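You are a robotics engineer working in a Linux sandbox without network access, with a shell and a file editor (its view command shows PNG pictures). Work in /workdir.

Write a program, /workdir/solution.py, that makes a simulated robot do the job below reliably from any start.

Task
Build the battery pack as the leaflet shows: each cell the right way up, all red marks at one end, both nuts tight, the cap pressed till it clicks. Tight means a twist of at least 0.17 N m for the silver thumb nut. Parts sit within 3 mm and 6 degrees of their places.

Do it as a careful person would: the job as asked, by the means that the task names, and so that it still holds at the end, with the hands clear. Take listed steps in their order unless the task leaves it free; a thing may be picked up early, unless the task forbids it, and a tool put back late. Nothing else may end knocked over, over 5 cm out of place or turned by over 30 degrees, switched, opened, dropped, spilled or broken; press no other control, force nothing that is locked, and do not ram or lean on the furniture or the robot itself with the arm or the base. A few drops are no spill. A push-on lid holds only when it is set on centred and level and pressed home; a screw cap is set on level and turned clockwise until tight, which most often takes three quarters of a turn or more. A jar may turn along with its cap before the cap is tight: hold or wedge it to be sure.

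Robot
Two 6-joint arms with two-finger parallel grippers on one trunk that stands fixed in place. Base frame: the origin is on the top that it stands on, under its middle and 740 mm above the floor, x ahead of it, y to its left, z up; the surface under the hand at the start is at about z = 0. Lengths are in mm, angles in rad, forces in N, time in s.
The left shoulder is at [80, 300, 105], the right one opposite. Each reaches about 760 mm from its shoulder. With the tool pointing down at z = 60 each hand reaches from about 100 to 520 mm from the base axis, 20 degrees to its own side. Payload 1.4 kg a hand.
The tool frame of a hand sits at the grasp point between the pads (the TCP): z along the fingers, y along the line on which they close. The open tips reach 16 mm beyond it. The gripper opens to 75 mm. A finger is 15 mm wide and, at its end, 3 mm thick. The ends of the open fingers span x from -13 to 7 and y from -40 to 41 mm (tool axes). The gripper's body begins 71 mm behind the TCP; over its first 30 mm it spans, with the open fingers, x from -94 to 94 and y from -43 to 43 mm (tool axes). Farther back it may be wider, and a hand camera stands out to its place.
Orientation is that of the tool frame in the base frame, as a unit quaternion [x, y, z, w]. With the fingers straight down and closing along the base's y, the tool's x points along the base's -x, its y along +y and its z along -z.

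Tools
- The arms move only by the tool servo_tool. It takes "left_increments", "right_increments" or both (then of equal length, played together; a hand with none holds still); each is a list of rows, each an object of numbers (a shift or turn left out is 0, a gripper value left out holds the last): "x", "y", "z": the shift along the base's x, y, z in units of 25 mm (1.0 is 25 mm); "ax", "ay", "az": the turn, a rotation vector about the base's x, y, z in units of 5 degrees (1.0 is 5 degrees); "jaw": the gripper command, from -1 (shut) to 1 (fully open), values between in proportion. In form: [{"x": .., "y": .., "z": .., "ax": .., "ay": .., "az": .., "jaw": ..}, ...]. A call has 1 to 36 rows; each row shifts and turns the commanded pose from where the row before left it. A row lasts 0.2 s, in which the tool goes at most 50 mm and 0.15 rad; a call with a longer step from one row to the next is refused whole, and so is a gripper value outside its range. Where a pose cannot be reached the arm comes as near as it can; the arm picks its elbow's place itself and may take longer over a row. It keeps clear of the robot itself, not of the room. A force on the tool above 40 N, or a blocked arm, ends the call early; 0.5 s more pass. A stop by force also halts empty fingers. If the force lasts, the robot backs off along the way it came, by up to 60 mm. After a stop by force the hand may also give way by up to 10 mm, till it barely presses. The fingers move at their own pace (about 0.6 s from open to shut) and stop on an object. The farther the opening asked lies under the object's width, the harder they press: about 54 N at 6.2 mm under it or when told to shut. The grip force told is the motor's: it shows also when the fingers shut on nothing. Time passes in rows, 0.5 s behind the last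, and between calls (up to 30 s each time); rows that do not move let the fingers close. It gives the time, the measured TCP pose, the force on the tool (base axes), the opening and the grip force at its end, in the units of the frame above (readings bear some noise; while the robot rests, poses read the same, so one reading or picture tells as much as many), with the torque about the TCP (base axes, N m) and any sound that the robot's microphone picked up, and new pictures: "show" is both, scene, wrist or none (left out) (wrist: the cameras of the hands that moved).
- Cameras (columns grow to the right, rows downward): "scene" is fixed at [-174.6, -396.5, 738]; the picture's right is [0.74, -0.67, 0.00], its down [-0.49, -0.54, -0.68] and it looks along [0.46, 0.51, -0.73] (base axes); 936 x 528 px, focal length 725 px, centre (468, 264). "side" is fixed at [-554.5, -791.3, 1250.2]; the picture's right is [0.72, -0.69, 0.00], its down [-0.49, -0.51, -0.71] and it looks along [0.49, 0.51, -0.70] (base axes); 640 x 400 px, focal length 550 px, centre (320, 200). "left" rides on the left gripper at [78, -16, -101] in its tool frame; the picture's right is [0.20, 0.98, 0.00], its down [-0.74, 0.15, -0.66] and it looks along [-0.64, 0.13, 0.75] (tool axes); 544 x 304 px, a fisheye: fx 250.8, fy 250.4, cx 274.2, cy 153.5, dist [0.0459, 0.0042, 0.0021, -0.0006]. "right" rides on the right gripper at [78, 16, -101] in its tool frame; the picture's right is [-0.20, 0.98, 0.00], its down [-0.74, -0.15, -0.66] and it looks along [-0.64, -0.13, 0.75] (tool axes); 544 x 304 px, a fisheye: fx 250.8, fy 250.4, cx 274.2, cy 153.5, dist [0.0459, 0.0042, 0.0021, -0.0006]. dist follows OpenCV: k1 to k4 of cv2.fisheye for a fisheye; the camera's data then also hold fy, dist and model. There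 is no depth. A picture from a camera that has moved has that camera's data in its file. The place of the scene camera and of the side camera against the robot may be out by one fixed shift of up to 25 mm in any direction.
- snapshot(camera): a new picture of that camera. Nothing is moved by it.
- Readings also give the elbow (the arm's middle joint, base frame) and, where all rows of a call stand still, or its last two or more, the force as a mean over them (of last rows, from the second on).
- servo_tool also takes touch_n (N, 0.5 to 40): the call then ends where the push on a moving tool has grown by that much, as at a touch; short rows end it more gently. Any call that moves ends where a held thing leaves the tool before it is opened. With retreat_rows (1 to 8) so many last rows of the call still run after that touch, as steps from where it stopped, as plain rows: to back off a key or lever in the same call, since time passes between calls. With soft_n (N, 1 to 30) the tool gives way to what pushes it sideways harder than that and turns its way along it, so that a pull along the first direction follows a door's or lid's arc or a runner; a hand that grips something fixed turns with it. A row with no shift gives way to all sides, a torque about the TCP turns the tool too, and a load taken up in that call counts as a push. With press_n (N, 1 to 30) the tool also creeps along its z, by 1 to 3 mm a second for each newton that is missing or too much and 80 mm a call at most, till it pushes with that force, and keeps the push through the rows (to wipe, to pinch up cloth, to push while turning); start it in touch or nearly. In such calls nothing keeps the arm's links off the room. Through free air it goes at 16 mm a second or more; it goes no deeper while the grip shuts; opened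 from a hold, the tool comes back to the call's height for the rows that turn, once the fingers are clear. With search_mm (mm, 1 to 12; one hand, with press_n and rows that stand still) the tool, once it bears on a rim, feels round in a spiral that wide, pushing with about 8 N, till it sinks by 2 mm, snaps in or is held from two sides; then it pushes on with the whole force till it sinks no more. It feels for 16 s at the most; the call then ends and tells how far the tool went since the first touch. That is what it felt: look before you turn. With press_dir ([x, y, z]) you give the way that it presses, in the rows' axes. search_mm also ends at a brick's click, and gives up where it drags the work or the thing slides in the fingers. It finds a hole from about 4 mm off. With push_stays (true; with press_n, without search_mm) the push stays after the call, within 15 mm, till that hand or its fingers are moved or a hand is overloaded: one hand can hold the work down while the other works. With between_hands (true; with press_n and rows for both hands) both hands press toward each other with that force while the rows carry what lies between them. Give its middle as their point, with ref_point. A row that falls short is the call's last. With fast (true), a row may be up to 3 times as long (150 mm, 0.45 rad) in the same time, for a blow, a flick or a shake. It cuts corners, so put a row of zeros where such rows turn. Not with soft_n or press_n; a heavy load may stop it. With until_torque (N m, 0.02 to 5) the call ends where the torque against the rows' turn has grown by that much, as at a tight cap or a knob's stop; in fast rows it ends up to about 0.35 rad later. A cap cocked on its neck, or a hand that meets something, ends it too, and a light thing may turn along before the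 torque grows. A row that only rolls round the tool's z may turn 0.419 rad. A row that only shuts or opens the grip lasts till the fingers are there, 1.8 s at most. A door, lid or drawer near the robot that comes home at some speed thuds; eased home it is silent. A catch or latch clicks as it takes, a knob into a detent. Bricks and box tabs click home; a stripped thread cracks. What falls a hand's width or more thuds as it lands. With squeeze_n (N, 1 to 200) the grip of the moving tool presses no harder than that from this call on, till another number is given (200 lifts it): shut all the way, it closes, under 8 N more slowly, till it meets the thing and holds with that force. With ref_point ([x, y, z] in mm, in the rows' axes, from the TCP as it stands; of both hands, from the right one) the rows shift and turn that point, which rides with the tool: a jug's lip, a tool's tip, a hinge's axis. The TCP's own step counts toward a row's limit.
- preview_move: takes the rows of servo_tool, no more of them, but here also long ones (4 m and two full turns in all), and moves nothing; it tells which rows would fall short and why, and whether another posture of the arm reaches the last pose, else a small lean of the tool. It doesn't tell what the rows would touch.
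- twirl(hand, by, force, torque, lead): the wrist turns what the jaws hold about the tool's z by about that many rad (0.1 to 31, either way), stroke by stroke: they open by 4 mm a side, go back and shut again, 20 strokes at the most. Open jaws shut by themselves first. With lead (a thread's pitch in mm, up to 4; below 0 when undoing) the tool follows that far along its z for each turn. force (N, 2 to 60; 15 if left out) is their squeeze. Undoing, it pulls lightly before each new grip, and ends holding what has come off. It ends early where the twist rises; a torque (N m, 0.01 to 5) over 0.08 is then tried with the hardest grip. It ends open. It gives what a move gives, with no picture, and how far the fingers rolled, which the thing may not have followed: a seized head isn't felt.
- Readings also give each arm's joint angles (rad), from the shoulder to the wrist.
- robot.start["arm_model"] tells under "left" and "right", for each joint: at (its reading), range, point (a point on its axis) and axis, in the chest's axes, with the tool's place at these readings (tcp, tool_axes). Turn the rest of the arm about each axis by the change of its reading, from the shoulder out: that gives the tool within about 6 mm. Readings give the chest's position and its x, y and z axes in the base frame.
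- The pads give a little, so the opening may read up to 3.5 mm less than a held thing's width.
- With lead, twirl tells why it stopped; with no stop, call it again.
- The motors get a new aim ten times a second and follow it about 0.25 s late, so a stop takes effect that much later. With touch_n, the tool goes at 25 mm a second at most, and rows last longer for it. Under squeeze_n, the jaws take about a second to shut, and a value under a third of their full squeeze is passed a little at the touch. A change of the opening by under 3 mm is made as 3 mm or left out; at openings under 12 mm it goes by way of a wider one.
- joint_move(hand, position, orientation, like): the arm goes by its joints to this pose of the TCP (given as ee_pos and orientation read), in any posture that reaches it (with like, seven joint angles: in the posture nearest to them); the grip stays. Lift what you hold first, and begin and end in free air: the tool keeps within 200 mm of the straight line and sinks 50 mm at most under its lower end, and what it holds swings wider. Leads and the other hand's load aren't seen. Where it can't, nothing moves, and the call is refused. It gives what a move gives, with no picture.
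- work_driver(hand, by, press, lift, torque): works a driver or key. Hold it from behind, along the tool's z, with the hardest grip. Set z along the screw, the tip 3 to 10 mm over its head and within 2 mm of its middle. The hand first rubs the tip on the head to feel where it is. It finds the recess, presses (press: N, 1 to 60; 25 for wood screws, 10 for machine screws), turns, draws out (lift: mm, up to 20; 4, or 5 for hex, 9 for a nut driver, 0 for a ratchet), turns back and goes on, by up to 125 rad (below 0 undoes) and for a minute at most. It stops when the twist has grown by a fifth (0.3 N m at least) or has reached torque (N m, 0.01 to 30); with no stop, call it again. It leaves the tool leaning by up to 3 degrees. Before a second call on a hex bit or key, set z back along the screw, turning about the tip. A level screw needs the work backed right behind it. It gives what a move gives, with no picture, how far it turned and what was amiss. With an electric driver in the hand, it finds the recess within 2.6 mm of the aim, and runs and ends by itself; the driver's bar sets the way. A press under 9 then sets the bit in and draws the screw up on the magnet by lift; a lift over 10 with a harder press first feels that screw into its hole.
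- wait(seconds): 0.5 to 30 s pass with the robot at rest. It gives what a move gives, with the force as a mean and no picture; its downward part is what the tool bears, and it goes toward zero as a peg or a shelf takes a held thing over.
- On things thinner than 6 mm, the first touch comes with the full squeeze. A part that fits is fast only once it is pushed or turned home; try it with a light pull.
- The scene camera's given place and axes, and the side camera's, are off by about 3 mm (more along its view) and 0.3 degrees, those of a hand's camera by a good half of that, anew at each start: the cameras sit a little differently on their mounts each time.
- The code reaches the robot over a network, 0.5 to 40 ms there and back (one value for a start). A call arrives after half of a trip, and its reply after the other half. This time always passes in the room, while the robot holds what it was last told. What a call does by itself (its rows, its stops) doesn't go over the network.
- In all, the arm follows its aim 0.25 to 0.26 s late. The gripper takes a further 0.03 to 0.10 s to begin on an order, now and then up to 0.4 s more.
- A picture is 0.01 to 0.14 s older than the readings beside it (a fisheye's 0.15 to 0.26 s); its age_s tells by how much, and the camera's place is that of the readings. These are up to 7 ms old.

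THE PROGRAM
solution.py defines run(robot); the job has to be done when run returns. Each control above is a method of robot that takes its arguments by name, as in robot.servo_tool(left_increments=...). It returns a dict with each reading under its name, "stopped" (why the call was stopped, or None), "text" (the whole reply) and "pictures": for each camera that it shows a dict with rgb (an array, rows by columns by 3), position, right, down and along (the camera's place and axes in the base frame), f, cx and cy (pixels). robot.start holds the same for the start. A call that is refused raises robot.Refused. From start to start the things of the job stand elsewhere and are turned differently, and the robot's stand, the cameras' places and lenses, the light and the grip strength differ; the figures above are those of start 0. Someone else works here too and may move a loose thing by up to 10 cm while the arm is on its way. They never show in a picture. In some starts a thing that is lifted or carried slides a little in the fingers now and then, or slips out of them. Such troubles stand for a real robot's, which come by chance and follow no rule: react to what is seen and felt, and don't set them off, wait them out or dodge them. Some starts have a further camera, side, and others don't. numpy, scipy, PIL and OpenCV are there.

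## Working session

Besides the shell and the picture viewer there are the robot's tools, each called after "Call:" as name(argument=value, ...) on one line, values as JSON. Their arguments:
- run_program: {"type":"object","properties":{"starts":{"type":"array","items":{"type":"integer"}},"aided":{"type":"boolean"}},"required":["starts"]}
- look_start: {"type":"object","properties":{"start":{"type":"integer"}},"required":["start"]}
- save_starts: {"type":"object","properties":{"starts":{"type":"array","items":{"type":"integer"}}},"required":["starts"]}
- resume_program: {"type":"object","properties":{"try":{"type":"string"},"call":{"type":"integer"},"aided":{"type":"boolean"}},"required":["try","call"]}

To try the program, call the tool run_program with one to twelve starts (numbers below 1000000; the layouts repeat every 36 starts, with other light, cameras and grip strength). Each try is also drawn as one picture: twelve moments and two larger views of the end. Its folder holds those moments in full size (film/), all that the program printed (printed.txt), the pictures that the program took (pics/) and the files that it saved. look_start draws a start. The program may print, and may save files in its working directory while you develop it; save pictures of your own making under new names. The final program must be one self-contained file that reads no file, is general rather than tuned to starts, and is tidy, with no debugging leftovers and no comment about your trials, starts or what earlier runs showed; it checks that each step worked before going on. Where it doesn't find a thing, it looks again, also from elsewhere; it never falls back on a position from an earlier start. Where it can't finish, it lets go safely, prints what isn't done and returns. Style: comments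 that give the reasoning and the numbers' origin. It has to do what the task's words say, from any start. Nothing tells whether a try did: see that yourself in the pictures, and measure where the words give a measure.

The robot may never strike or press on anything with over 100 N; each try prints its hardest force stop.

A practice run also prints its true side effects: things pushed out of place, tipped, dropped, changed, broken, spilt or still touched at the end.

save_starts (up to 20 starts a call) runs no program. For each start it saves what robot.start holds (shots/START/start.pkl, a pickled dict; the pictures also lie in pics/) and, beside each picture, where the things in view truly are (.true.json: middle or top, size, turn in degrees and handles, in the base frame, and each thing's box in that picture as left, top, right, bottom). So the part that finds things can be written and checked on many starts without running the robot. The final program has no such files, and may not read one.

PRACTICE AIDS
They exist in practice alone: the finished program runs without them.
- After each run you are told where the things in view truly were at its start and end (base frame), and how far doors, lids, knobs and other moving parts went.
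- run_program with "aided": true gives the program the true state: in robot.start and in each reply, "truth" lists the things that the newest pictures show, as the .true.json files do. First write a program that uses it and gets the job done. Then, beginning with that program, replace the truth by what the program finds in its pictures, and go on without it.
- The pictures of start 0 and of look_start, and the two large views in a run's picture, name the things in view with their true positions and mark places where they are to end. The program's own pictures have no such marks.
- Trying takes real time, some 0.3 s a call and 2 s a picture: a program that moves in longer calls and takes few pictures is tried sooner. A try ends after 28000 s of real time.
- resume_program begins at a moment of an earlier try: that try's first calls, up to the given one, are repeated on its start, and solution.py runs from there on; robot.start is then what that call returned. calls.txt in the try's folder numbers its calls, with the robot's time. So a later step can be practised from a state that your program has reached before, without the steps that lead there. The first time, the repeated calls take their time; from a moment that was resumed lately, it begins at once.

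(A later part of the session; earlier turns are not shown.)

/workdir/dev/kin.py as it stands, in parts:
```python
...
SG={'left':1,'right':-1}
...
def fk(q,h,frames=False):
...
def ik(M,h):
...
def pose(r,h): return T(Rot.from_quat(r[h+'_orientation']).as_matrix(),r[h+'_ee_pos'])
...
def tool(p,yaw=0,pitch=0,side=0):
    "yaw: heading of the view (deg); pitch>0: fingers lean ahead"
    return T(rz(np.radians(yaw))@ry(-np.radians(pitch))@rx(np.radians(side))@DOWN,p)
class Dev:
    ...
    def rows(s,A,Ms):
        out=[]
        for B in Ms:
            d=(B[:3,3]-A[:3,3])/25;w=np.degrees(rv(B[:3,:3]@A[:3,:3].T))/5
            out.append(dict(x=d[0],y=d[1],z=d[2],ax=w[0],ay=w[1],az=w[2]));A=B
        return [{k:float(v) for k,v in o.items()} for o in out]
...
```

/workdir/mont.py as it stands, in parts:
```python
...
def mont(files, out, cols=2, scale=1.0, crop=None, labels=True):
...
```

View /workdir/v/a.png

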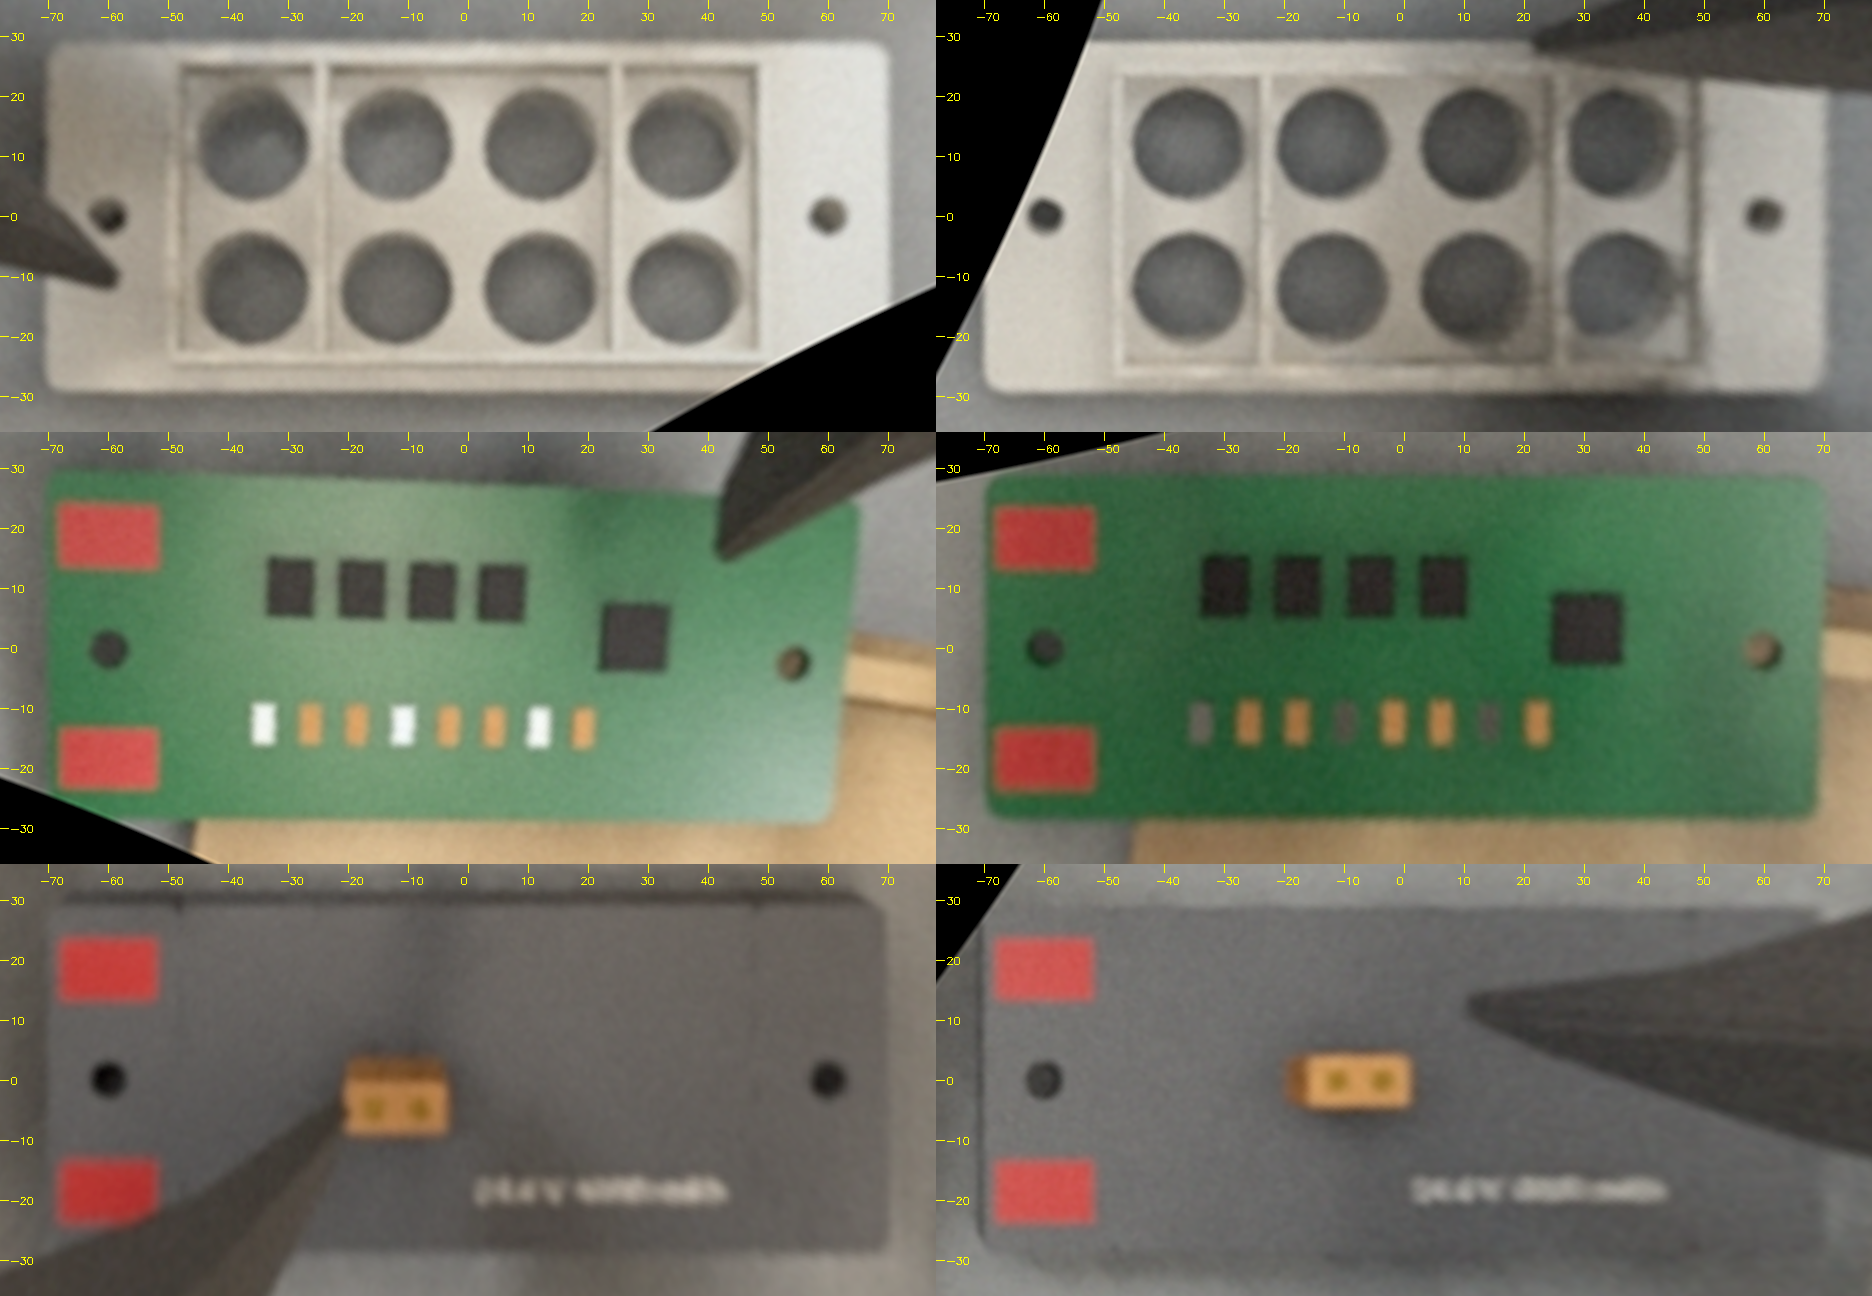

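```bash
cd /workdir; ls . dev runs; cat dev/kin.py dev/cam.py
```

```text
.:
dev
k0.py
lay.py
mont.py
pics
runs
shots
solution.py
start0
v

dev:
__pycache__
cam.py
edge.py
ex.py
fitcase.py
fitkin.py
geo.py
kin.py
ortho.py

runs:
003_start0
004_start0
005_start43
005_start7
006_start7
007_start0
007_start1
007_start10
007_start11
007_start2
007_start3
007_start4
007_start5
007_start6
007_start7
007_start8
007_start9
import numpy as np, pickle
from scipy.spatial.transform import Rotation as Rot
np.set_printoptions(precision=2,suppress=True,linewidth=170)
def rx(a): c,s=np.cos(a),np.sin(a); return np.array([[1,0,0],[0,c,-s],[0,s,c]])
def ry(a): c,s=np.cos(a),np.sin(a); return np.array([[c,0,s],[0,1,0],[-s,0,c]])
def rz(a): c,s=np.cos(a),np.sin(a); return np.array([[c,-s,0],[s,c,0],[0,0,1]])
def T(R=np.eye(3),p=(0,0,0)):
    M=np.eye(4);M[:3,:3]=R;M[:3,3]=p;return M
def inv(M): return T(M[:3,:3].T,-M[:3,:3].T@M[:3,3])
def rv(R): return Rot.from_matrix(R[:3,:3]).as_rotvec()
def ev(v): return Rot.from_rotvec(v).as_matrix()
SG={'left':1,'right':-1}
R0=np.array([[0,0,1],[0,1,0],[-1,0,0.]])
def myq(q,h):
    s=SG[h]; return np.array([-s*q[0],q[1],q[3]-np.pi/2,q[4],s*(q[5]-np.pi/2),-s*q[6]])
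def fk(q,h,frames=False):
    F=[T(rz(q[0]),(60,300*SG[h],105))]
    F.append(F[-1]@T(ry(q[1]),(20,0,0)))
    F.append(F[-1]@T(ry(q[2]),(0,0,264)))
    F.append(F[-1]@T(ry(q[3]),(245,0,60)))
    F.append(F[-1]@T(rz(q[4]),(74,0,0)))
    F.append(F[-1]@T(rx(q[5])))
    F.append(F[-1]@T(R0,(166.3,0,-44)))
    return F if frames else F[-1]
LO=np.array([-2.5,-1.536,-1.536,-1.536,-1.536,-2.06]);HI=np.array([2.5,2.06,1.483,1.536,1.536,2.06])
def ik(M,h):
    R=M[:3,:3];W=M[:3,3]-R@[44,0,166.3]-[60,300*SG[h],105]
    a=np.arctan2(W[1],W[0]);z=rz(-a)@R[:,2]
    y=np.arcsin(np.clip(z[1],-1,1));ph=np.arctan2(-z[2],z[0])
    if ph<-np.pi/2: ph+=2*np.pi
    u=np.hypot(W[0],W[1])-20-74*np.cos(ph);v=W[2]+74*np.sin(ph)
    L1,L2,b=264,np.hypot(245,60),np.arctan2(245,60)
    c=(u*u+v*v-L1*L1-L2*L2)/(2*L1*L2)
    if abs(c)>1: return None
    k=np.arccos(c);s=np.arctan2(u,v)-np.arctan2(L2*np.sin(k),L1+L2*np.cos(k));e=k-b
    Rr=(rz(a)@ry(ph)@rz(y)).T@R@R0.T
    return np.array([a,s,e,ph-s-e,y,np.arctan2(Rr[2,1],Rr[1,1])])
def ok(q,m=0.0): return q is not None and (q>LO+m).all() and (q<HI-m).all()
def pose(r,h): return T(Rot.from_quat(r[h+'_orientation']).as_matrix(),r[h+'_ee_pos'])
DOWN=np.diag([-1.,1,-1])
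def tool(p,yaw=0,pitch=0,side=0):
    "yaw: heading of the view (deg); pitch>0: fingers lean ahead"
    return T(rz(np.radians(yaw))@ry(-np.radians(pitch))@rx(np.radians(side))@DOWN,p)
class Dev:
    def __init__(s,robot):
        s.robot=robot;s.r=robot.start;s.log=[('start',robot.start)];s.cmd={h:pose(s.r,h) for h in SG}
    def rows(s,A,Ms):
        out=[]
        for B in Ms:
            d=(B[:3,3]-A[:3,3])/25;w=np.degrees(rv(B[:3,:3]@A[:3,:3].T))/5
            out.append(dict(x=d[0],y=d[1],z=d[2],ax=w[0],ay=w[1],az=w[2]));A=B
        return [{k:float(v) for k,v in o.items()} for o in out]
    def call(s,h,rows,tag='',**k):
        r=s.robot.servo_tool(**{h+'_increments':rows},**k);s.r=r;s.log.append((tag,r))
        for l in r['text'].split('\n'):
            if l.split(':')[0].split('_')[0] not in('t','left','right','chest position','chest axes') and 'joints allow' not in l: print('   ',tag,l[:200])
        if r['stopped']: print('   stopped',r['stopped']); s.cmd[h]=pose(r,h)
        return r
    def go(s,h,M,tag='',joint=True,step=40,jaw=None,**k):
        A=s.cmd[h];qa,qb=ik(A,h),ik(M,h)
        if not ok(qb): print('unreachable',tag,qb);return None
        for n in range(1,200):
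            if joint: Ms=[fk(qa+(qb-qa)*(i+1)/n,h) for i in range(n)]
            else: Ms=[T(ev(rv(M[:3,:3]@A[:3,:3].T)*(i+1)/n)@A[:3,:3],A[:3,3]+(M[:3,3]-A[:3,3])*(i+1)/n) for i in range(n)]
            rows=s.rows(A,Ms)
            if all(np.linalg.norm([r['x'],r['y'],r['z']])*25<step and np.linalg.norm([r['ax'],r['ay'],r['az']])*5<8 for r in rows): break
        rows+=[dict(x=0.)]*2
        if jaw is not None: rows[0]=dict(rows[0],jaw=jaw)
        s.cmd[h]=M
        while len(rows)>36: s.call(h,rows[:30],tag);rows=rows[30:]
        return s.call(h,rows,tag,**k)
    def save(s): pickle.dump(s.log,open('log.pkl','wb'))
from kin import *
import cv2
def cpose(p): return T(np.array([p['right'],p['down'],p['along']]).T,p['position'])
def orth(M):
    u,_,v=np.linalg.svd(M[:3,:3]);return T(u@v,M[:3,3])
def proj(p,X):
    X=np.asarray(X,float);r=np.hypot(X[...,0],X[...,1])+1e-9
    if p.get('model')!='fisheye': return np.stack([p['cx']+p['f']*X[...,0]/X[...,2],p['cy']+p['f']*X[...,1]/X[...,2]],-1)
    t=np.arctan2(r,X[...,2]);k=p['dist'];t2=t*t;d=t*(1+t2*(k[0]+t2*(k[1]+t2*(k[2]+t2*k[3]))))/r
    return np.stack([p['cx']+p['f']*d*X[...,0],p['cy']+p['fy']*d*X[...,1]],-1)
def xf(M,X): return np.asarray(X)@M[:3,:3].T+M[:3,3]
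def ortho_view(p,CO,z,xr,yr,s=4):
    "picture of the plane z in the object's frame; CO: object in camera"
    xs=np.arange(xr[0],xr[1],1/s);ys=np.arange(yr[1],yr[0],-1/s);X,Y=np.meshgrid(xs,ys)
    uv=proj(p,xf(CO,np.stack([X,Y,X*0+z],-1))).astype(np.float32)
    return cv2.remap(p['rgb'],uv[...,0],uv[...,1],cv2.INTER_CUBIC)
OFF7={'left':np.radians([.95,-.55,1.45,-.3,-2.85,2.15]),'right':np.radians([-1.58,-.3,0.2,.7,2.68,-1.7])}
CAM={h:orth(T(np.array([[0.2*s,0.98,0],[-0.74,0.15*s,-0.66],[-0.64,0.13*s,0.75]]).T,(78,-16*s,-101))) for h,s in SG.items()}
```

```bash
cd /workdir; cat solution.py; cat dev/edge.py dev/fitkin.py dev/ex.py dev/ortho.py; cat mont.py
```

```text
import sys; sys.path.insert(0,'/workdir/dev')
from cam import *
def run(robot):
    d=Dev(robot)
    def both(Q,**k):
        A={h:ik(d.cmd[h],h) for h in SG}
        for n in range(2,80):
            R={h:d.rows(d.cmd[h],[fk(A[h]+(Q[h]-A[h])*(i+1)/n,h) for i in range(n)]) for h in SG}
            if all(np.linalg.norm([r['x'],r['y'],r['z']])*25<48 and np.linalg.norm([r['ax'],r['ay'],r['az']])*5<8.4 for h in SG for r in R[h]): break
        for h in SG: R[h]+=[dict(x=0.)]*1;R[h][0]['jaw']=-1;d.cmd[h]=fk(Q[h],h)
        r=robot.servo_tool(left_increments=R['left'],right_increments=R['right'],**k);d.log.append(('s',r))
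        if r['stopped'] or 'reach' in r['text']: print(r['text'])
    both({h:np.array([0,0.2,-0.35,1.45,0,0]) for h in SG})
    for sg,As in((-1,(10,35,62,-15,-42)),(1,(-62,-35,-10,15,42))):
        for i,a in enumerate(As):
            s,e=((0.25,-0.2),(-0.1,0.2))[i%2]
            both({h:np.array([np.radians(a),s,e,1.45,.72*sg,1.6*sg+.2*SG[h]]) for h in SG},show='wrist')
    d.save()
from cam import *
GAM=2.2
def feats(rgb):
    f=(rgb.astype(np.float32)/120)**GAM*120/GAM;R,G,B=f[...,0],f[...,1],f[...,2]
    return dict(lum=(R+G+B)/3,red=R-(G+B)/2,gb=(G+B)/2,rgb=f)
def line(a,b,inn,kind,step=4,trim=1.5):
    a,b=np.array(a,float),np.array(b,float);L=np.linalg.norm(b-a);n=step if isinstance(step,int) else 4
    t=np.linspace(trim,L-trim,n)[:,None];d=(b-a)/L
    return [(a+d*x,d,np.array(inn,float),kind) for x in t]
def circ(c,r,kind,n=16,sign=1):
    return [(np.array(c)+r*np.array([np.cos(a),np.sin(a),0]),np.array([-np.sin(a),np.cos(a),0]),-sign*np.array([np.cos(a),np.sin(a),0]),kind) for a in np.arange(n)*2*np.pi/n]
def rect(x0,x1,y0,y1,z,kind,n=3,trim=2):
    return line((x0,y0,z),(x1,y0,z),(0,1,0),kind,n,trim)+line((x0,y1,z),(x1,y1,z),(0,-1,0),kind,n,trim)+line((x0,y0,z),(x0,y1,z),(1,0,0),kind,n,trim)+line((x1,y0,z),(x1,y1,z),(-1,0,0),kind,n,trim)
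def tube(x,y,z0,z1,r,eye,kind,n=6):
    v=np.array([eye[0]-x,eye[1]-y,0]);v/=np.linalg.norm(v);s=np.array([-v[1],v[0],0]);o=[]
    for k in(1,-1): o+=line(np.array([x,y,z0])+k*r*s,np.array([x,y,z1])+k*r*s,-k*s,kind,n)
    return o
def pack(E): return np.array([e[0] for e in E]),np.array([e[1] for e in E]),np.array([e[2] for e in E]),np.array([e[3] for e in E])
def normals(p,CO,P,D,I):
    u=proj(p,xf(CO,P));t=proj(p,xf(CO,P+.1*D))-u;t/=np.linalg.norm(t,axis=1)[:,None]+1e-9
    n=np.c_[-t[:,1],t[:,0]];s=np.sign(((proj(p,xf(CO,P+.1*I))-u)*n).sum(1));return u,n*s[:,None],t
def samp(F,uv): 
    uv=uv.astype(np.float32);return cv2.remap(F,uv[...,0],uv[...,1],cv2.INTER_CUBIC,borderMode=cv2.BORDER_REPLICATE)
def resp(F,u,n,t,K,L):
    s=np.arange(-L-3,L+3.01,.5);G=u[:,None]+s[None,:,None]*n[:,None];out=np.zeros((len(u),len(s)-12))
    for k in set(K):
        m=K==k;f=F[{'dark':'gb','slot':'gb','red':'red','any':'rgb'}[k]]
        v=sum(samp(f,G[m]+a*t[m][:,None]) for a in(-1,0,1))/3
        sl=lambda o:v[:,6+o:v.shape[1]-6+o]
        d=(sl(2)+sl(1)-sl(-1)-sl(-2))/2
        if k=='dark': r=-d
        elif k=='red': r=d*.5
        elif k=='any': r=np.linalg.norm(d,axis=2)/1.7
        else: r=(sl(5)+sl(-5)+sl(4)+sl(-4))/4-(sl(1)+sl(0)+sl(-1))/3;r=r*.5
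        out[m]=r
    return s[6:-6],out
def match(F,u,n,t,K,L):
    s,r=resp(F,u,n,t,K,L);pk=np.zeros_like(r);pk[:,1:-1]=r[:,1:-1]*((r[:,1:-1]>=r[:,:-2])&(r[:,1:-1]>r[:,2:]))
    j=np.clip(np.argmax(pk*np.exp(-.5*(s/(L*.8))**2),1),1,len(s)-2);i=np.arange(len(u));a,b,c=r[i,j-1],r[i,j],r[i,j+1]
    return s[j]+np.clip(.25*(a-c)/np.minimum(a-2*b+c,-1e-6),-.5,.5),pk[i,j]
def step(M,x): return M@T(ev(x[3:]),x[:3])
def fit(p,F,CO,model,Ls=(4,3,2,2),sig=None):
    C0=CO
    for L in Ls:
        P,D,I,K=pack(model(inv(CO)[:3,3]));u,n,t=normals(p,CO,P,D,I);o,st=match(F,u,n,t,K,L)
        H,W=F['lum'].shape;w0=np.clip((st-1)/3,0,1)*(u[:,0]>3)*(u[:,0]<W-4)*(u[:,1]>3)*(u[:,1]<H-4);tg=u+o[:,None]*n
        for it in range(4):
            u=proj(p,xf(CO,P));e=((tg-u)*n).sum(1)
            J=np.stack([((proj(p,xf(step(CO,np.eye(6)[k]*1e-4),P))-u)*n).sum(1)/1e-4 for k in range(6)],1)
            w=w0/(1+(e/(L/5))**2);Pi=np.diag(1/np.array(sig if sig is not None else [20,20,20,.1,.1,.1])**2);D0=inv(CO)@C0
            CO=step(CO,np.linalg.solve((J.T*w)@J+Pi,(J.T*w)@e+Pi@np.r_[D0[:3,3],rv(D0)]))
    return CO,dict(tg=tg,n=n,w=w,e=e,K=K,q=float((w0*(abs(e)<1)).mean()),H=(J.T*w)@J)
def coarse(p,F,CO,model,rad=30):
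    P,D,I,K=pack(model(inv(CO)[:3,3]));u,n,t=normals(p,CO,P,D,I);sh=np.stack(np.meshgrid(*[np.arange(-rad,rad+1,1.5)]*2),-1).reshape(-1,2);sc=0
    for k,f,sg in(('dark','gb',-1),('red','red',1)):
        m=K==k
        if not m.any(): continue
        g=cv2.GaussianBlur(F[f],(0,0),1.5);gx,gy=cv2.Sobel(g,-1,1,0)/8,cv2.Sobel(g,-1,0,1)/8;G=u[m][:,None]+sh[None]
        sc=sc+np.clip(sg*(samp(gx,G)*n[m,:1]+samp(gy,G)*n[m,1:]),-4,4).sum(0)
    b=sh[np.argmax(sc)];c=xf(CO,P.mean(0));u0=proj(p,c);J=np.stack([(proj(p,ev(np.eye(3)[k]*1e-4)@c)-u0)/1e-4 for k in range(2)],1)
    return T(ev(np.r_[np.linalg.solve(J,b),0]))@CO
from cam import *
from scipy.optimize import least_squares
obs=pickle.load(open('/workdir/v/obs.pkl','rb'))
def grav(q,h):
    F=fk(q,h,True);pts=[(1,xf(F[1],(0,0,132)),1.2),(2,xf(F[2],(120,0,50)),1.0),(3,xf(F[3],(55,0,30)),.45),(4,xf(F[4],(10,0,0)),.4),(5,xf(F[5],(85,0,-10)),.7)]
    ax=[F[0][:3,2],F[1][:3,1],F[2][:3,1],F[3][:3,1],F[4][:3,2],F[5][:3,0]]
    return np.array([sum(np.cross(c-F[j][:3,3],[0,0,-9.81*m])@ax[j] for k,c,m in pts if k>=j)/1000 for j in range(6)])
if __name__=='__main__':
  O=T(rz(np.radians(-85)),(259,17,0))
  for run in('005_start7','005_start43'):
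    for h in SG:
        S=[o for o in obs if o['run']==run and o['h']==h and o['d']['q']>.7]
        Q=np.array([ik(pose(o['r'],h),h) for o in S]);TC=[inv(pose(o['r'],h))@orth(cpose(o['p'])) for o in S];G=np.array([grav(q,h) for q in Q])
        TC=orth(np.mean(TC,0));dq=np.sign(np.diff(Q,axis=0,prepend=Q[:1]))
        # per-picture joint error that explains the seen pose
        E=[]
        for o,q in zip(S,Q):
            M=O@inv(o['CO'])@inv(TC);E.append(np.degrees(ik(M,h)-q))
        E=np.array(E);print(run,h,len(S),'mean',E.mean(0),'sd',E.std(0))
        print('  post sd',np.mean([np.sqrt(np.diag(np.linalg.inv(o['d']['H'])))*.25*[1,1,1,57,57,57] for o in S],0))
        def res(x,mode):
            out=[]
            for o,q,g,d in zip(S,Q,G,dq):
                e=x[:6]+(x[6:12]*g if mode>0 else 0)+(x[12:18]*np.tanh(g/.05) if mode>1 else 0)+(x[18:24]*d if mode>2 else 0)
                C=fk(q+np.radians(e),h)@TC@T(ev(np.radians(x[24:27])),x[27:30]);D=inv(o['CO'])@inv(C)@O@T(rz(np.radians(x[32])),(x[30],x[31],x[33]))
                out+=list(D[:3,3]+np.cross(rv(D),[0,0,30]))+list(np.degrees(rv(D))*2)
            return np.r_[out,x[:24]*.1,x[24:27]/.2,x[27:30]/1.5,x[30:33]/.3]
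        for mode in(0,1,3):
            s=least_squares(res,np.zeros(34),args=(mode,));print('  mode',mode,'rms',s.fun[:6*len(S)].reshape(-1,6).std(0)/[1,1,1,2,2,2])
        print(s.x[:24].reshape(4,6),s.x[24:])
import sys,pickle,cv2,numpy as np
sys.path.insert(0,'/workdir')
from mont import mont
run=sys.argv[1];log=pickle.load(open(f'/workdir/runs/{run}/log.pkl','rb'))
cols,scale=int(sys.argv[2]),float(sys.argv[3]);idx=[int(a) for a in sys.argv[4:]] or range(1,len(log))
ims=[]
for i in idx:
    for c,p in log[i][1]['pictures'].items():
        im=p['rgb'][:,:,::-1].copy();cv2.putText(im,f'{i} {log[i][0]} {c}',(3,298),0,0.45,(0,255,255),1);ims.append(im)
mont(ims,'/workdir/v/a.png',cols,scale)
from cam import *
import sys;sys.path.insert(0,'/workdir')
from mont import mont
obs=[o for o in pickle.load(open('/workdir/v/obs.pkl','rb')) if o['d']['q']>.7]
O=T(rz(np.radians(-85)),(259,17,0))
def best(M,z,xr,yr,s,n=7):
    c=xf(M,(0,0,z));L=[]
    for o in obs:
        C=O@inv(o['CO']);u=proj(o['p'],xf(inv(C),c));v=C[:3,3]-c
        if 50<u[0]<494 and 25<u[1]<110 : L.append((np.linalg.norm(v)**2/v[2],len(L),ortho_view(o['p'],inv(C)@M,z,xr,yr,s)))
    L.sort();im=np.median([l[2] for l in L[:n]],0).astype(np.uint8)[:,:,::-1].copy()
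    return im
def grid(im,xr,yr,s,st=10):
    im=im.copy()
    for x in range(int(np.ceil(xr[0]/st)*st),xr[1],st): cv2.line(im,(int((x-xr[0])*s),0),(int((x-xr[0])*s),8),(0,255,255));cv2.putText(im,str(x),(int((x-xr[0])*s)-8,20),0,.35,(0,255,255))
    for y in range(int(np.ceil(yr[0]/st)*st),yr[1],st): cv2.line(im,(0,int((yr[1]-y)*s)),(8,int((yr[1]-y)*s)),(0,255,255));cv2.putText(im,str(y),(10,int((yr[1]-y)*s)+4),0,.35,(0,255,255))
    return im
if __name__=='__main__':
    xr,yr=(-78,78),(-38,38)
    ims=[grid(best(M,z,xr,yr,6),xr,yr,6) for M,z in((O,30),(T(rz(np.radians(77)),(111,-99,0)),10))]
    mont(ims,'/workdir/v/a.png',2,1)
import sys, cv2, numpy as np
def mont(files, out, cols=2, scale=1.0, crop=None, labels=True):
    ims=[]
    for f in files:
        im=cv2.imread(f) if isinstance(f,str) else f
        if crop: im=im[crop[1]:crop[3],crop[0]:crop[2]]
        im=cv2.resize(im,None,fx=scale,fy=scale,interpolation=cv2.INTER_CUBIC if scale>1 else cv2.INTER_AREA)
        if labels and isinstance(f,str): cv2.putText(im,'/'.join(f.split('/')[-3:]).replace('/pics',''),(3,12),0,0.42,(0,255,255),1)
        ims.append(im)
    h=max(i.shape[0] for i in ims); w=max(i.shape[1] for i in ims)
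    rows=(len(ims)+cols-1)//cols
    M=np.zeros((rows*h,cols*w,3),np.uint8)
    for k,i in enumerate(ims): M[k//cols*h:k//cols*h+i.shape[0],k%cols*w:k%cols*w+i.shape[1]]=i
    cv2.imwrite(out,M)
if __name__=='__main__':
    out,cols,scale=sys.argv[1],int(sys.argv[2]),float(sys.argv[3])
    fs=sys.argv[4:]; crop=None
    if fs[0].startswith('crop='): crop=[int(x) for x in fs[0][5:].split(',')]; fs=fs[1:]
    mont(fs,out,cols,scale,crop)
```

View /workdir/start0/pics/000_scene.png

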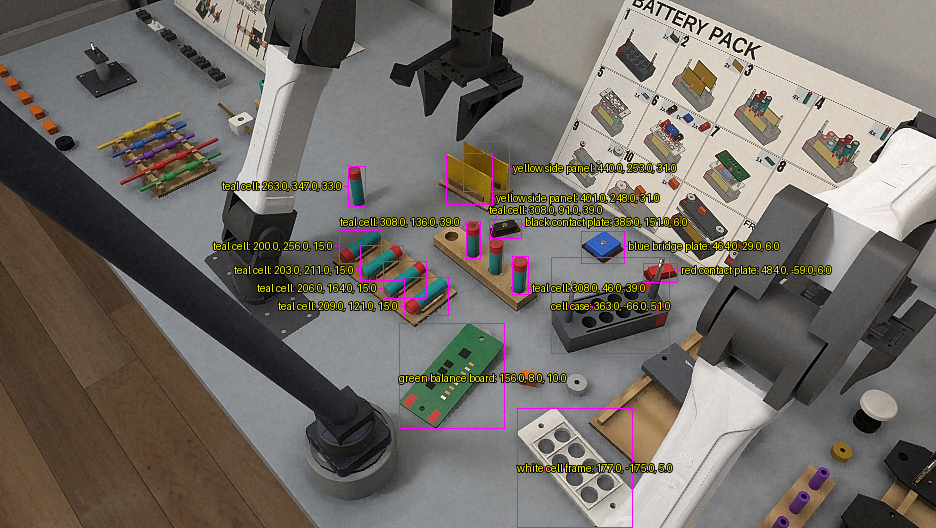

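```bash
cd /workdir; python3 - <<'E'
import pickle,sys,cv2
sys.path.insert(0,'/workdir')
from mont import mont
log=pickle.load(open('runs/007_start0/log.pkl','rb'))
ims=[]
for i,h in((2,'left'),(5,'left'),(6,'left'),(7,'left'),(8,'left'),(2,'right'),(3,'right'),(4,'right'),(11,'right')):
    im=log[i][1]['pictures'][h]['rgb'][:,:,::-1].copy();cv2.putText(im,f'{i} {h}',(3,298),0,.5,(0,255,255));ims.append(im)
mont(ims,'v/a.png',3,1)
E
cat lay.py; cat shots/0/pics/*scene.true.json | head -c 2500
```

```text
import json,glob,pickle,numpy as np
for s in range(36):
    T={}
    for f in glob.glob(f'shots/{s}/pics/*.true.json'):
        for t in json.load(open(f))['things']:
            T[(t['name'],tuple(t['centre']))]=t
    d=pickle.load(open(f'shots/{s}/start.pkl','rb'))
    o=[]
    for (n,c),t in sorted(T.items()):
        if n in('teal cell','yellow side panel'): continue
        o.append('%s %d,%d,%d y%d t%d'%(n.split()[0][:3],*c,t['yaw'],t['tilt']))
    print(s,len(T),'S' if 'side' in d['pictures'] else '-',np.round(d['pictures']['scene']['position']).astype(int),'|'.join(o))
print(set(n for n,c in T))
{"time_s": 0.0, "things": [{"name": "cell case", "centre": [363.0, -66.0, 51.0], "size": [140.0, 58.0, 102.0], "yaw": 156.0, "tilt": 0, "foot_top_z": [0.0, 103.0], "box": [551, 257, 669, 353]}, {"name": "teal cell", "centre": [263.0, 347.0, 33.0], "size": [18.0, 18.0, 65.0], "yaw": 28.0, "tilt": 0, "foot_top_z": [0.0, 65.0], "box": [348, 166, 365, 206]}, {"name": "teal cell", "centre": [308.0, 136.0, 39.0], "size": [18.0, 18.0, 65.0], "yaw": -90.0, "tilt": 0, "foot_top_z": [6.0, 71.0], "box": [466, 221, 480, 258]}, {"name": "teal cell", "centre": [200.0, 256.0, 15.0], "size": [18.0, 18.0, 65.0], "yaw": -86.0, "tilt": 90, "foot_top_z": [5.0, 25.0], "box": [339, 230, 381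, 263]}, {"name": "teal cell", "centre": [203.0, 211.0, 15.0], "size": [18.0, 18.0, 65.0], "yaw": -86.0, "tilt": 90, "foot_top_z": [5.0, 25.0], "box": [360, 245, 403, 280]}, {"name": "teal cell", "centre": [308.0, 91.0, 39.0], "size": [18.0, 18.0, 65.0], "yaw": -90.0, "tilt": 0, "foot_top_z": [6.0, 71.0], "box": [489, 238, 503, 275]}, {"name": "teal cell", "centre": [308.0, 46.0, 39.0], "size": [18.0, 18.0, 65.0], "yaw": -90.0, "tilt": 0, "foot_top_z": [6.0, 71.0], "box": [512, 256, 528, 294]}, {"name": "teal cell", "centre": [206.0, 164.0, 15.0], "size": [18.0, 18.0, 65.0], "yaw": -86.0, "tilt": 90, "foot_top_z": [5.0, 25.0], "box": [383, 261, 426, 298]}, {"name": "teal cell", "centre": [209.0, 121.0, 15.0], "size": [18.0, 18.0, 65.0], "yaw": -86.0, "tilt": 90, "foot_top_z": [5.0, 25.0], "box": [404, 277, 448, 315]}, {"name": "yellow side panel", "centre": [401.0, 248.0, 31.0], "size": [90.0, 2.0, 50.0], "yaw": -83.0, "tilt": 2, "foot_top_z": [6.0, 56.0], "box": [446, 153, 492, 204]}, {"name": "yellow side panel", "centre": [440.0, 253.0, 31.0], "size": [90.0, 2.0, 50.0], "yaw": -83.0, "tilt": 2, "foot_top_z": [6.0, 56.0], "box": [463, 141, 509, 191]}, {"name": "white cell frame", "centre": [177.0, -175.0, 5.0], "size": [140.0, 58.0, 10.0], "yaw": -97.0, "tilt": 0, "foot_top_z": [0.0, 11.0], "box": [517, 408, 632, 527]}, {"name": "red contact plate", "centre": [484.0, -59.0, 6.0], "size": [20.0, 45.0, 12.0], "yaw": -120.0, "tilt": 0, "foot_top_z": [0.0, 12.0], "box": [643, 263, 677, 282]}, {"name": "blue bridge plate", "centre": [464.0, 29.0, 6.0], "size": [44.0, 45.0, 12.0], "yaw": 177.0, "tilt": 0, "foot_top_z": [0.0, 12.0], "box": [581, 231, 624, 263]}, {"name": "black contact plate", "centre": [385.0, 151.0, 6.0], "size": [20.0, 45.0, 12.0], "yaw": 66.0, "tilt": 0,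 "foot_top_z": [0.0, 12
```

View /workdir/v/a.png

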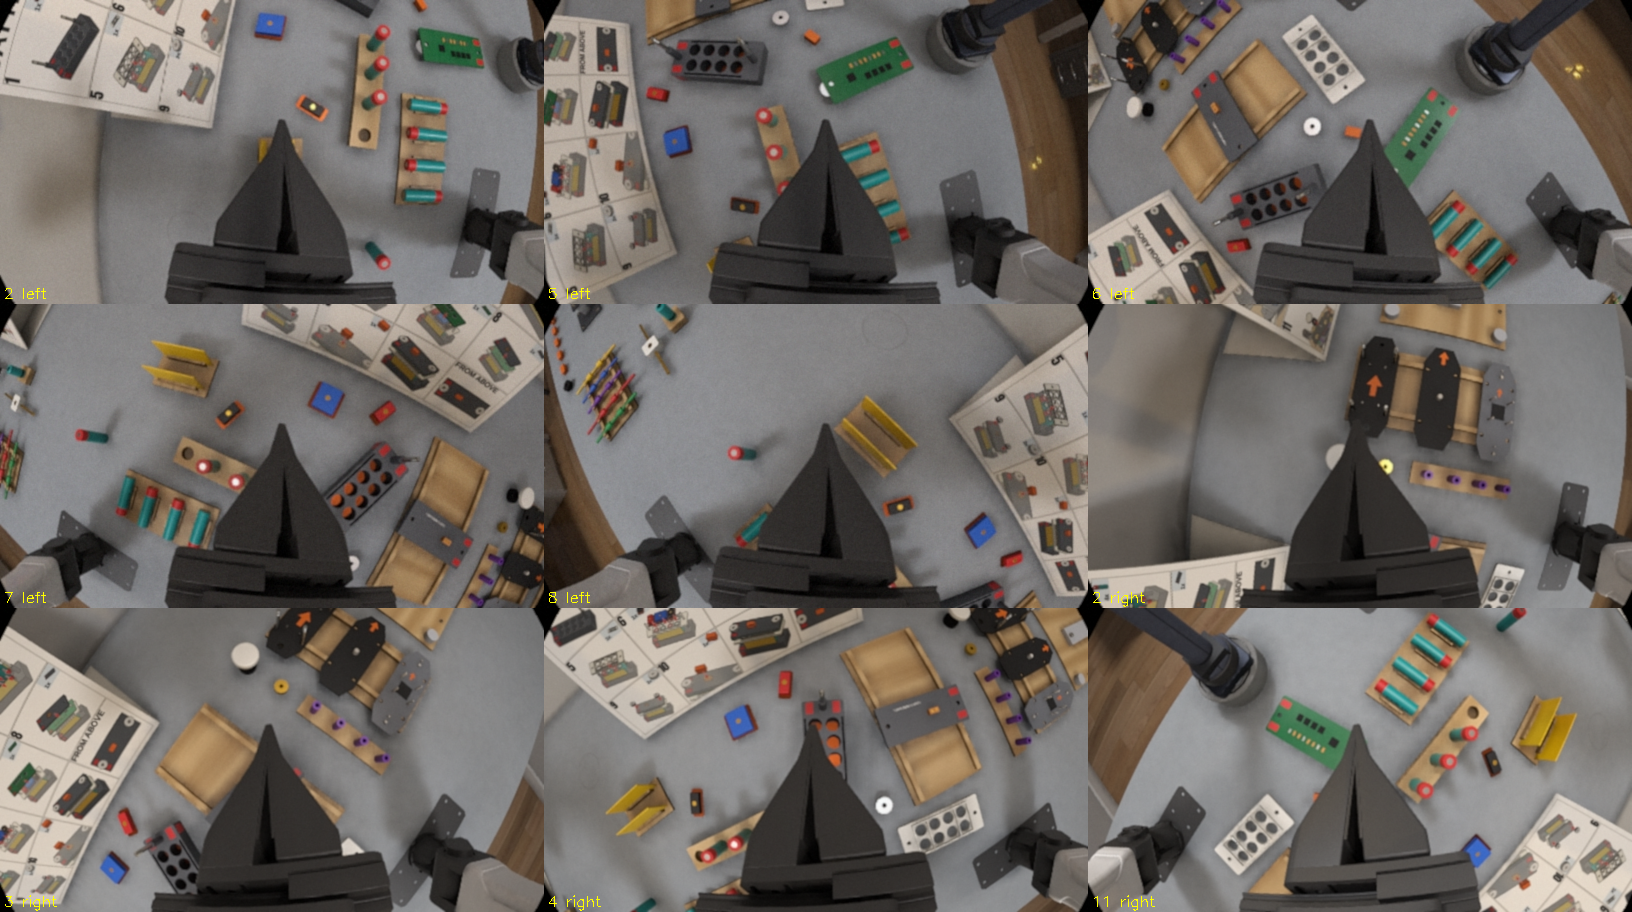

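```bash
cd /workdir
cat > solution.py <<'E'
import sys; sys.path.insert(0,'/workdir/dev')
from cam import *
def run(robot):
    d=Dev(robot);rng=np.random.default_rng(1);L=[]
    def both(Qs,tag):
        R={h:d.rows(d.cmd[h],[fk(Q[h],h) for Q in Qs]) for h in SG}
        for h in SG: d.cmd[h]=fk(Qs[-1][h],h)
        r=robot.servo_tool(left_increments=R['left'],right_increments=R['right'])
        L.append((tag,Qs[-1],{h:ik(pose(r,h),h) for h in SG},{h:np.r_[r[h+'_contact_force'],r[h+'_moment']] for h in SG},r['t']))
        if r['stopped'] or 'reach' in r['text']: print(r['text'])
    def ramp(Q,n,tag):
        A={h:ik(d.cmd[h],h) for h in SG};both([{h:A[h]+(Q[h]-A[h])*(i+1)/n for h in SG} for i in range(n)],tag)
    Q0={h:ik(tool((370,280*SG[h],145),0,15),h) for h in SG}
    ramp(Q0,6,'go');both([Q0],'still');both([Q0],'still')
    # slow staircase up and down in all joints
    x=0
    for s in [1]*12+[-1]*24+[1]*12:
        x+=s*.12;ramp({h:Q0[h]+np.radians(x) for h in SG},1,'stair')
    for i in range(40):
        e=np.radians(rng.uniform(-1.5,1.5,6));ramp({h:Q0[h]+e for h in SG},(1,4)[i%2],'rand%d'%(i%2))
    for i in range(16):
        e=np.radians(rng.uniform(-1.5,1.5,6));amp=[1.2,-1.05,.9,-.75,.6,-.5,.4,-.3,.2,-.1,0]
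        both([{h:Q0[h]+e+np.radians(a) for h in SG} for a in amp],'dither')
    pickle.dump(L,open('fr.pkl','wb'))
E
```

```text
(no output)
```

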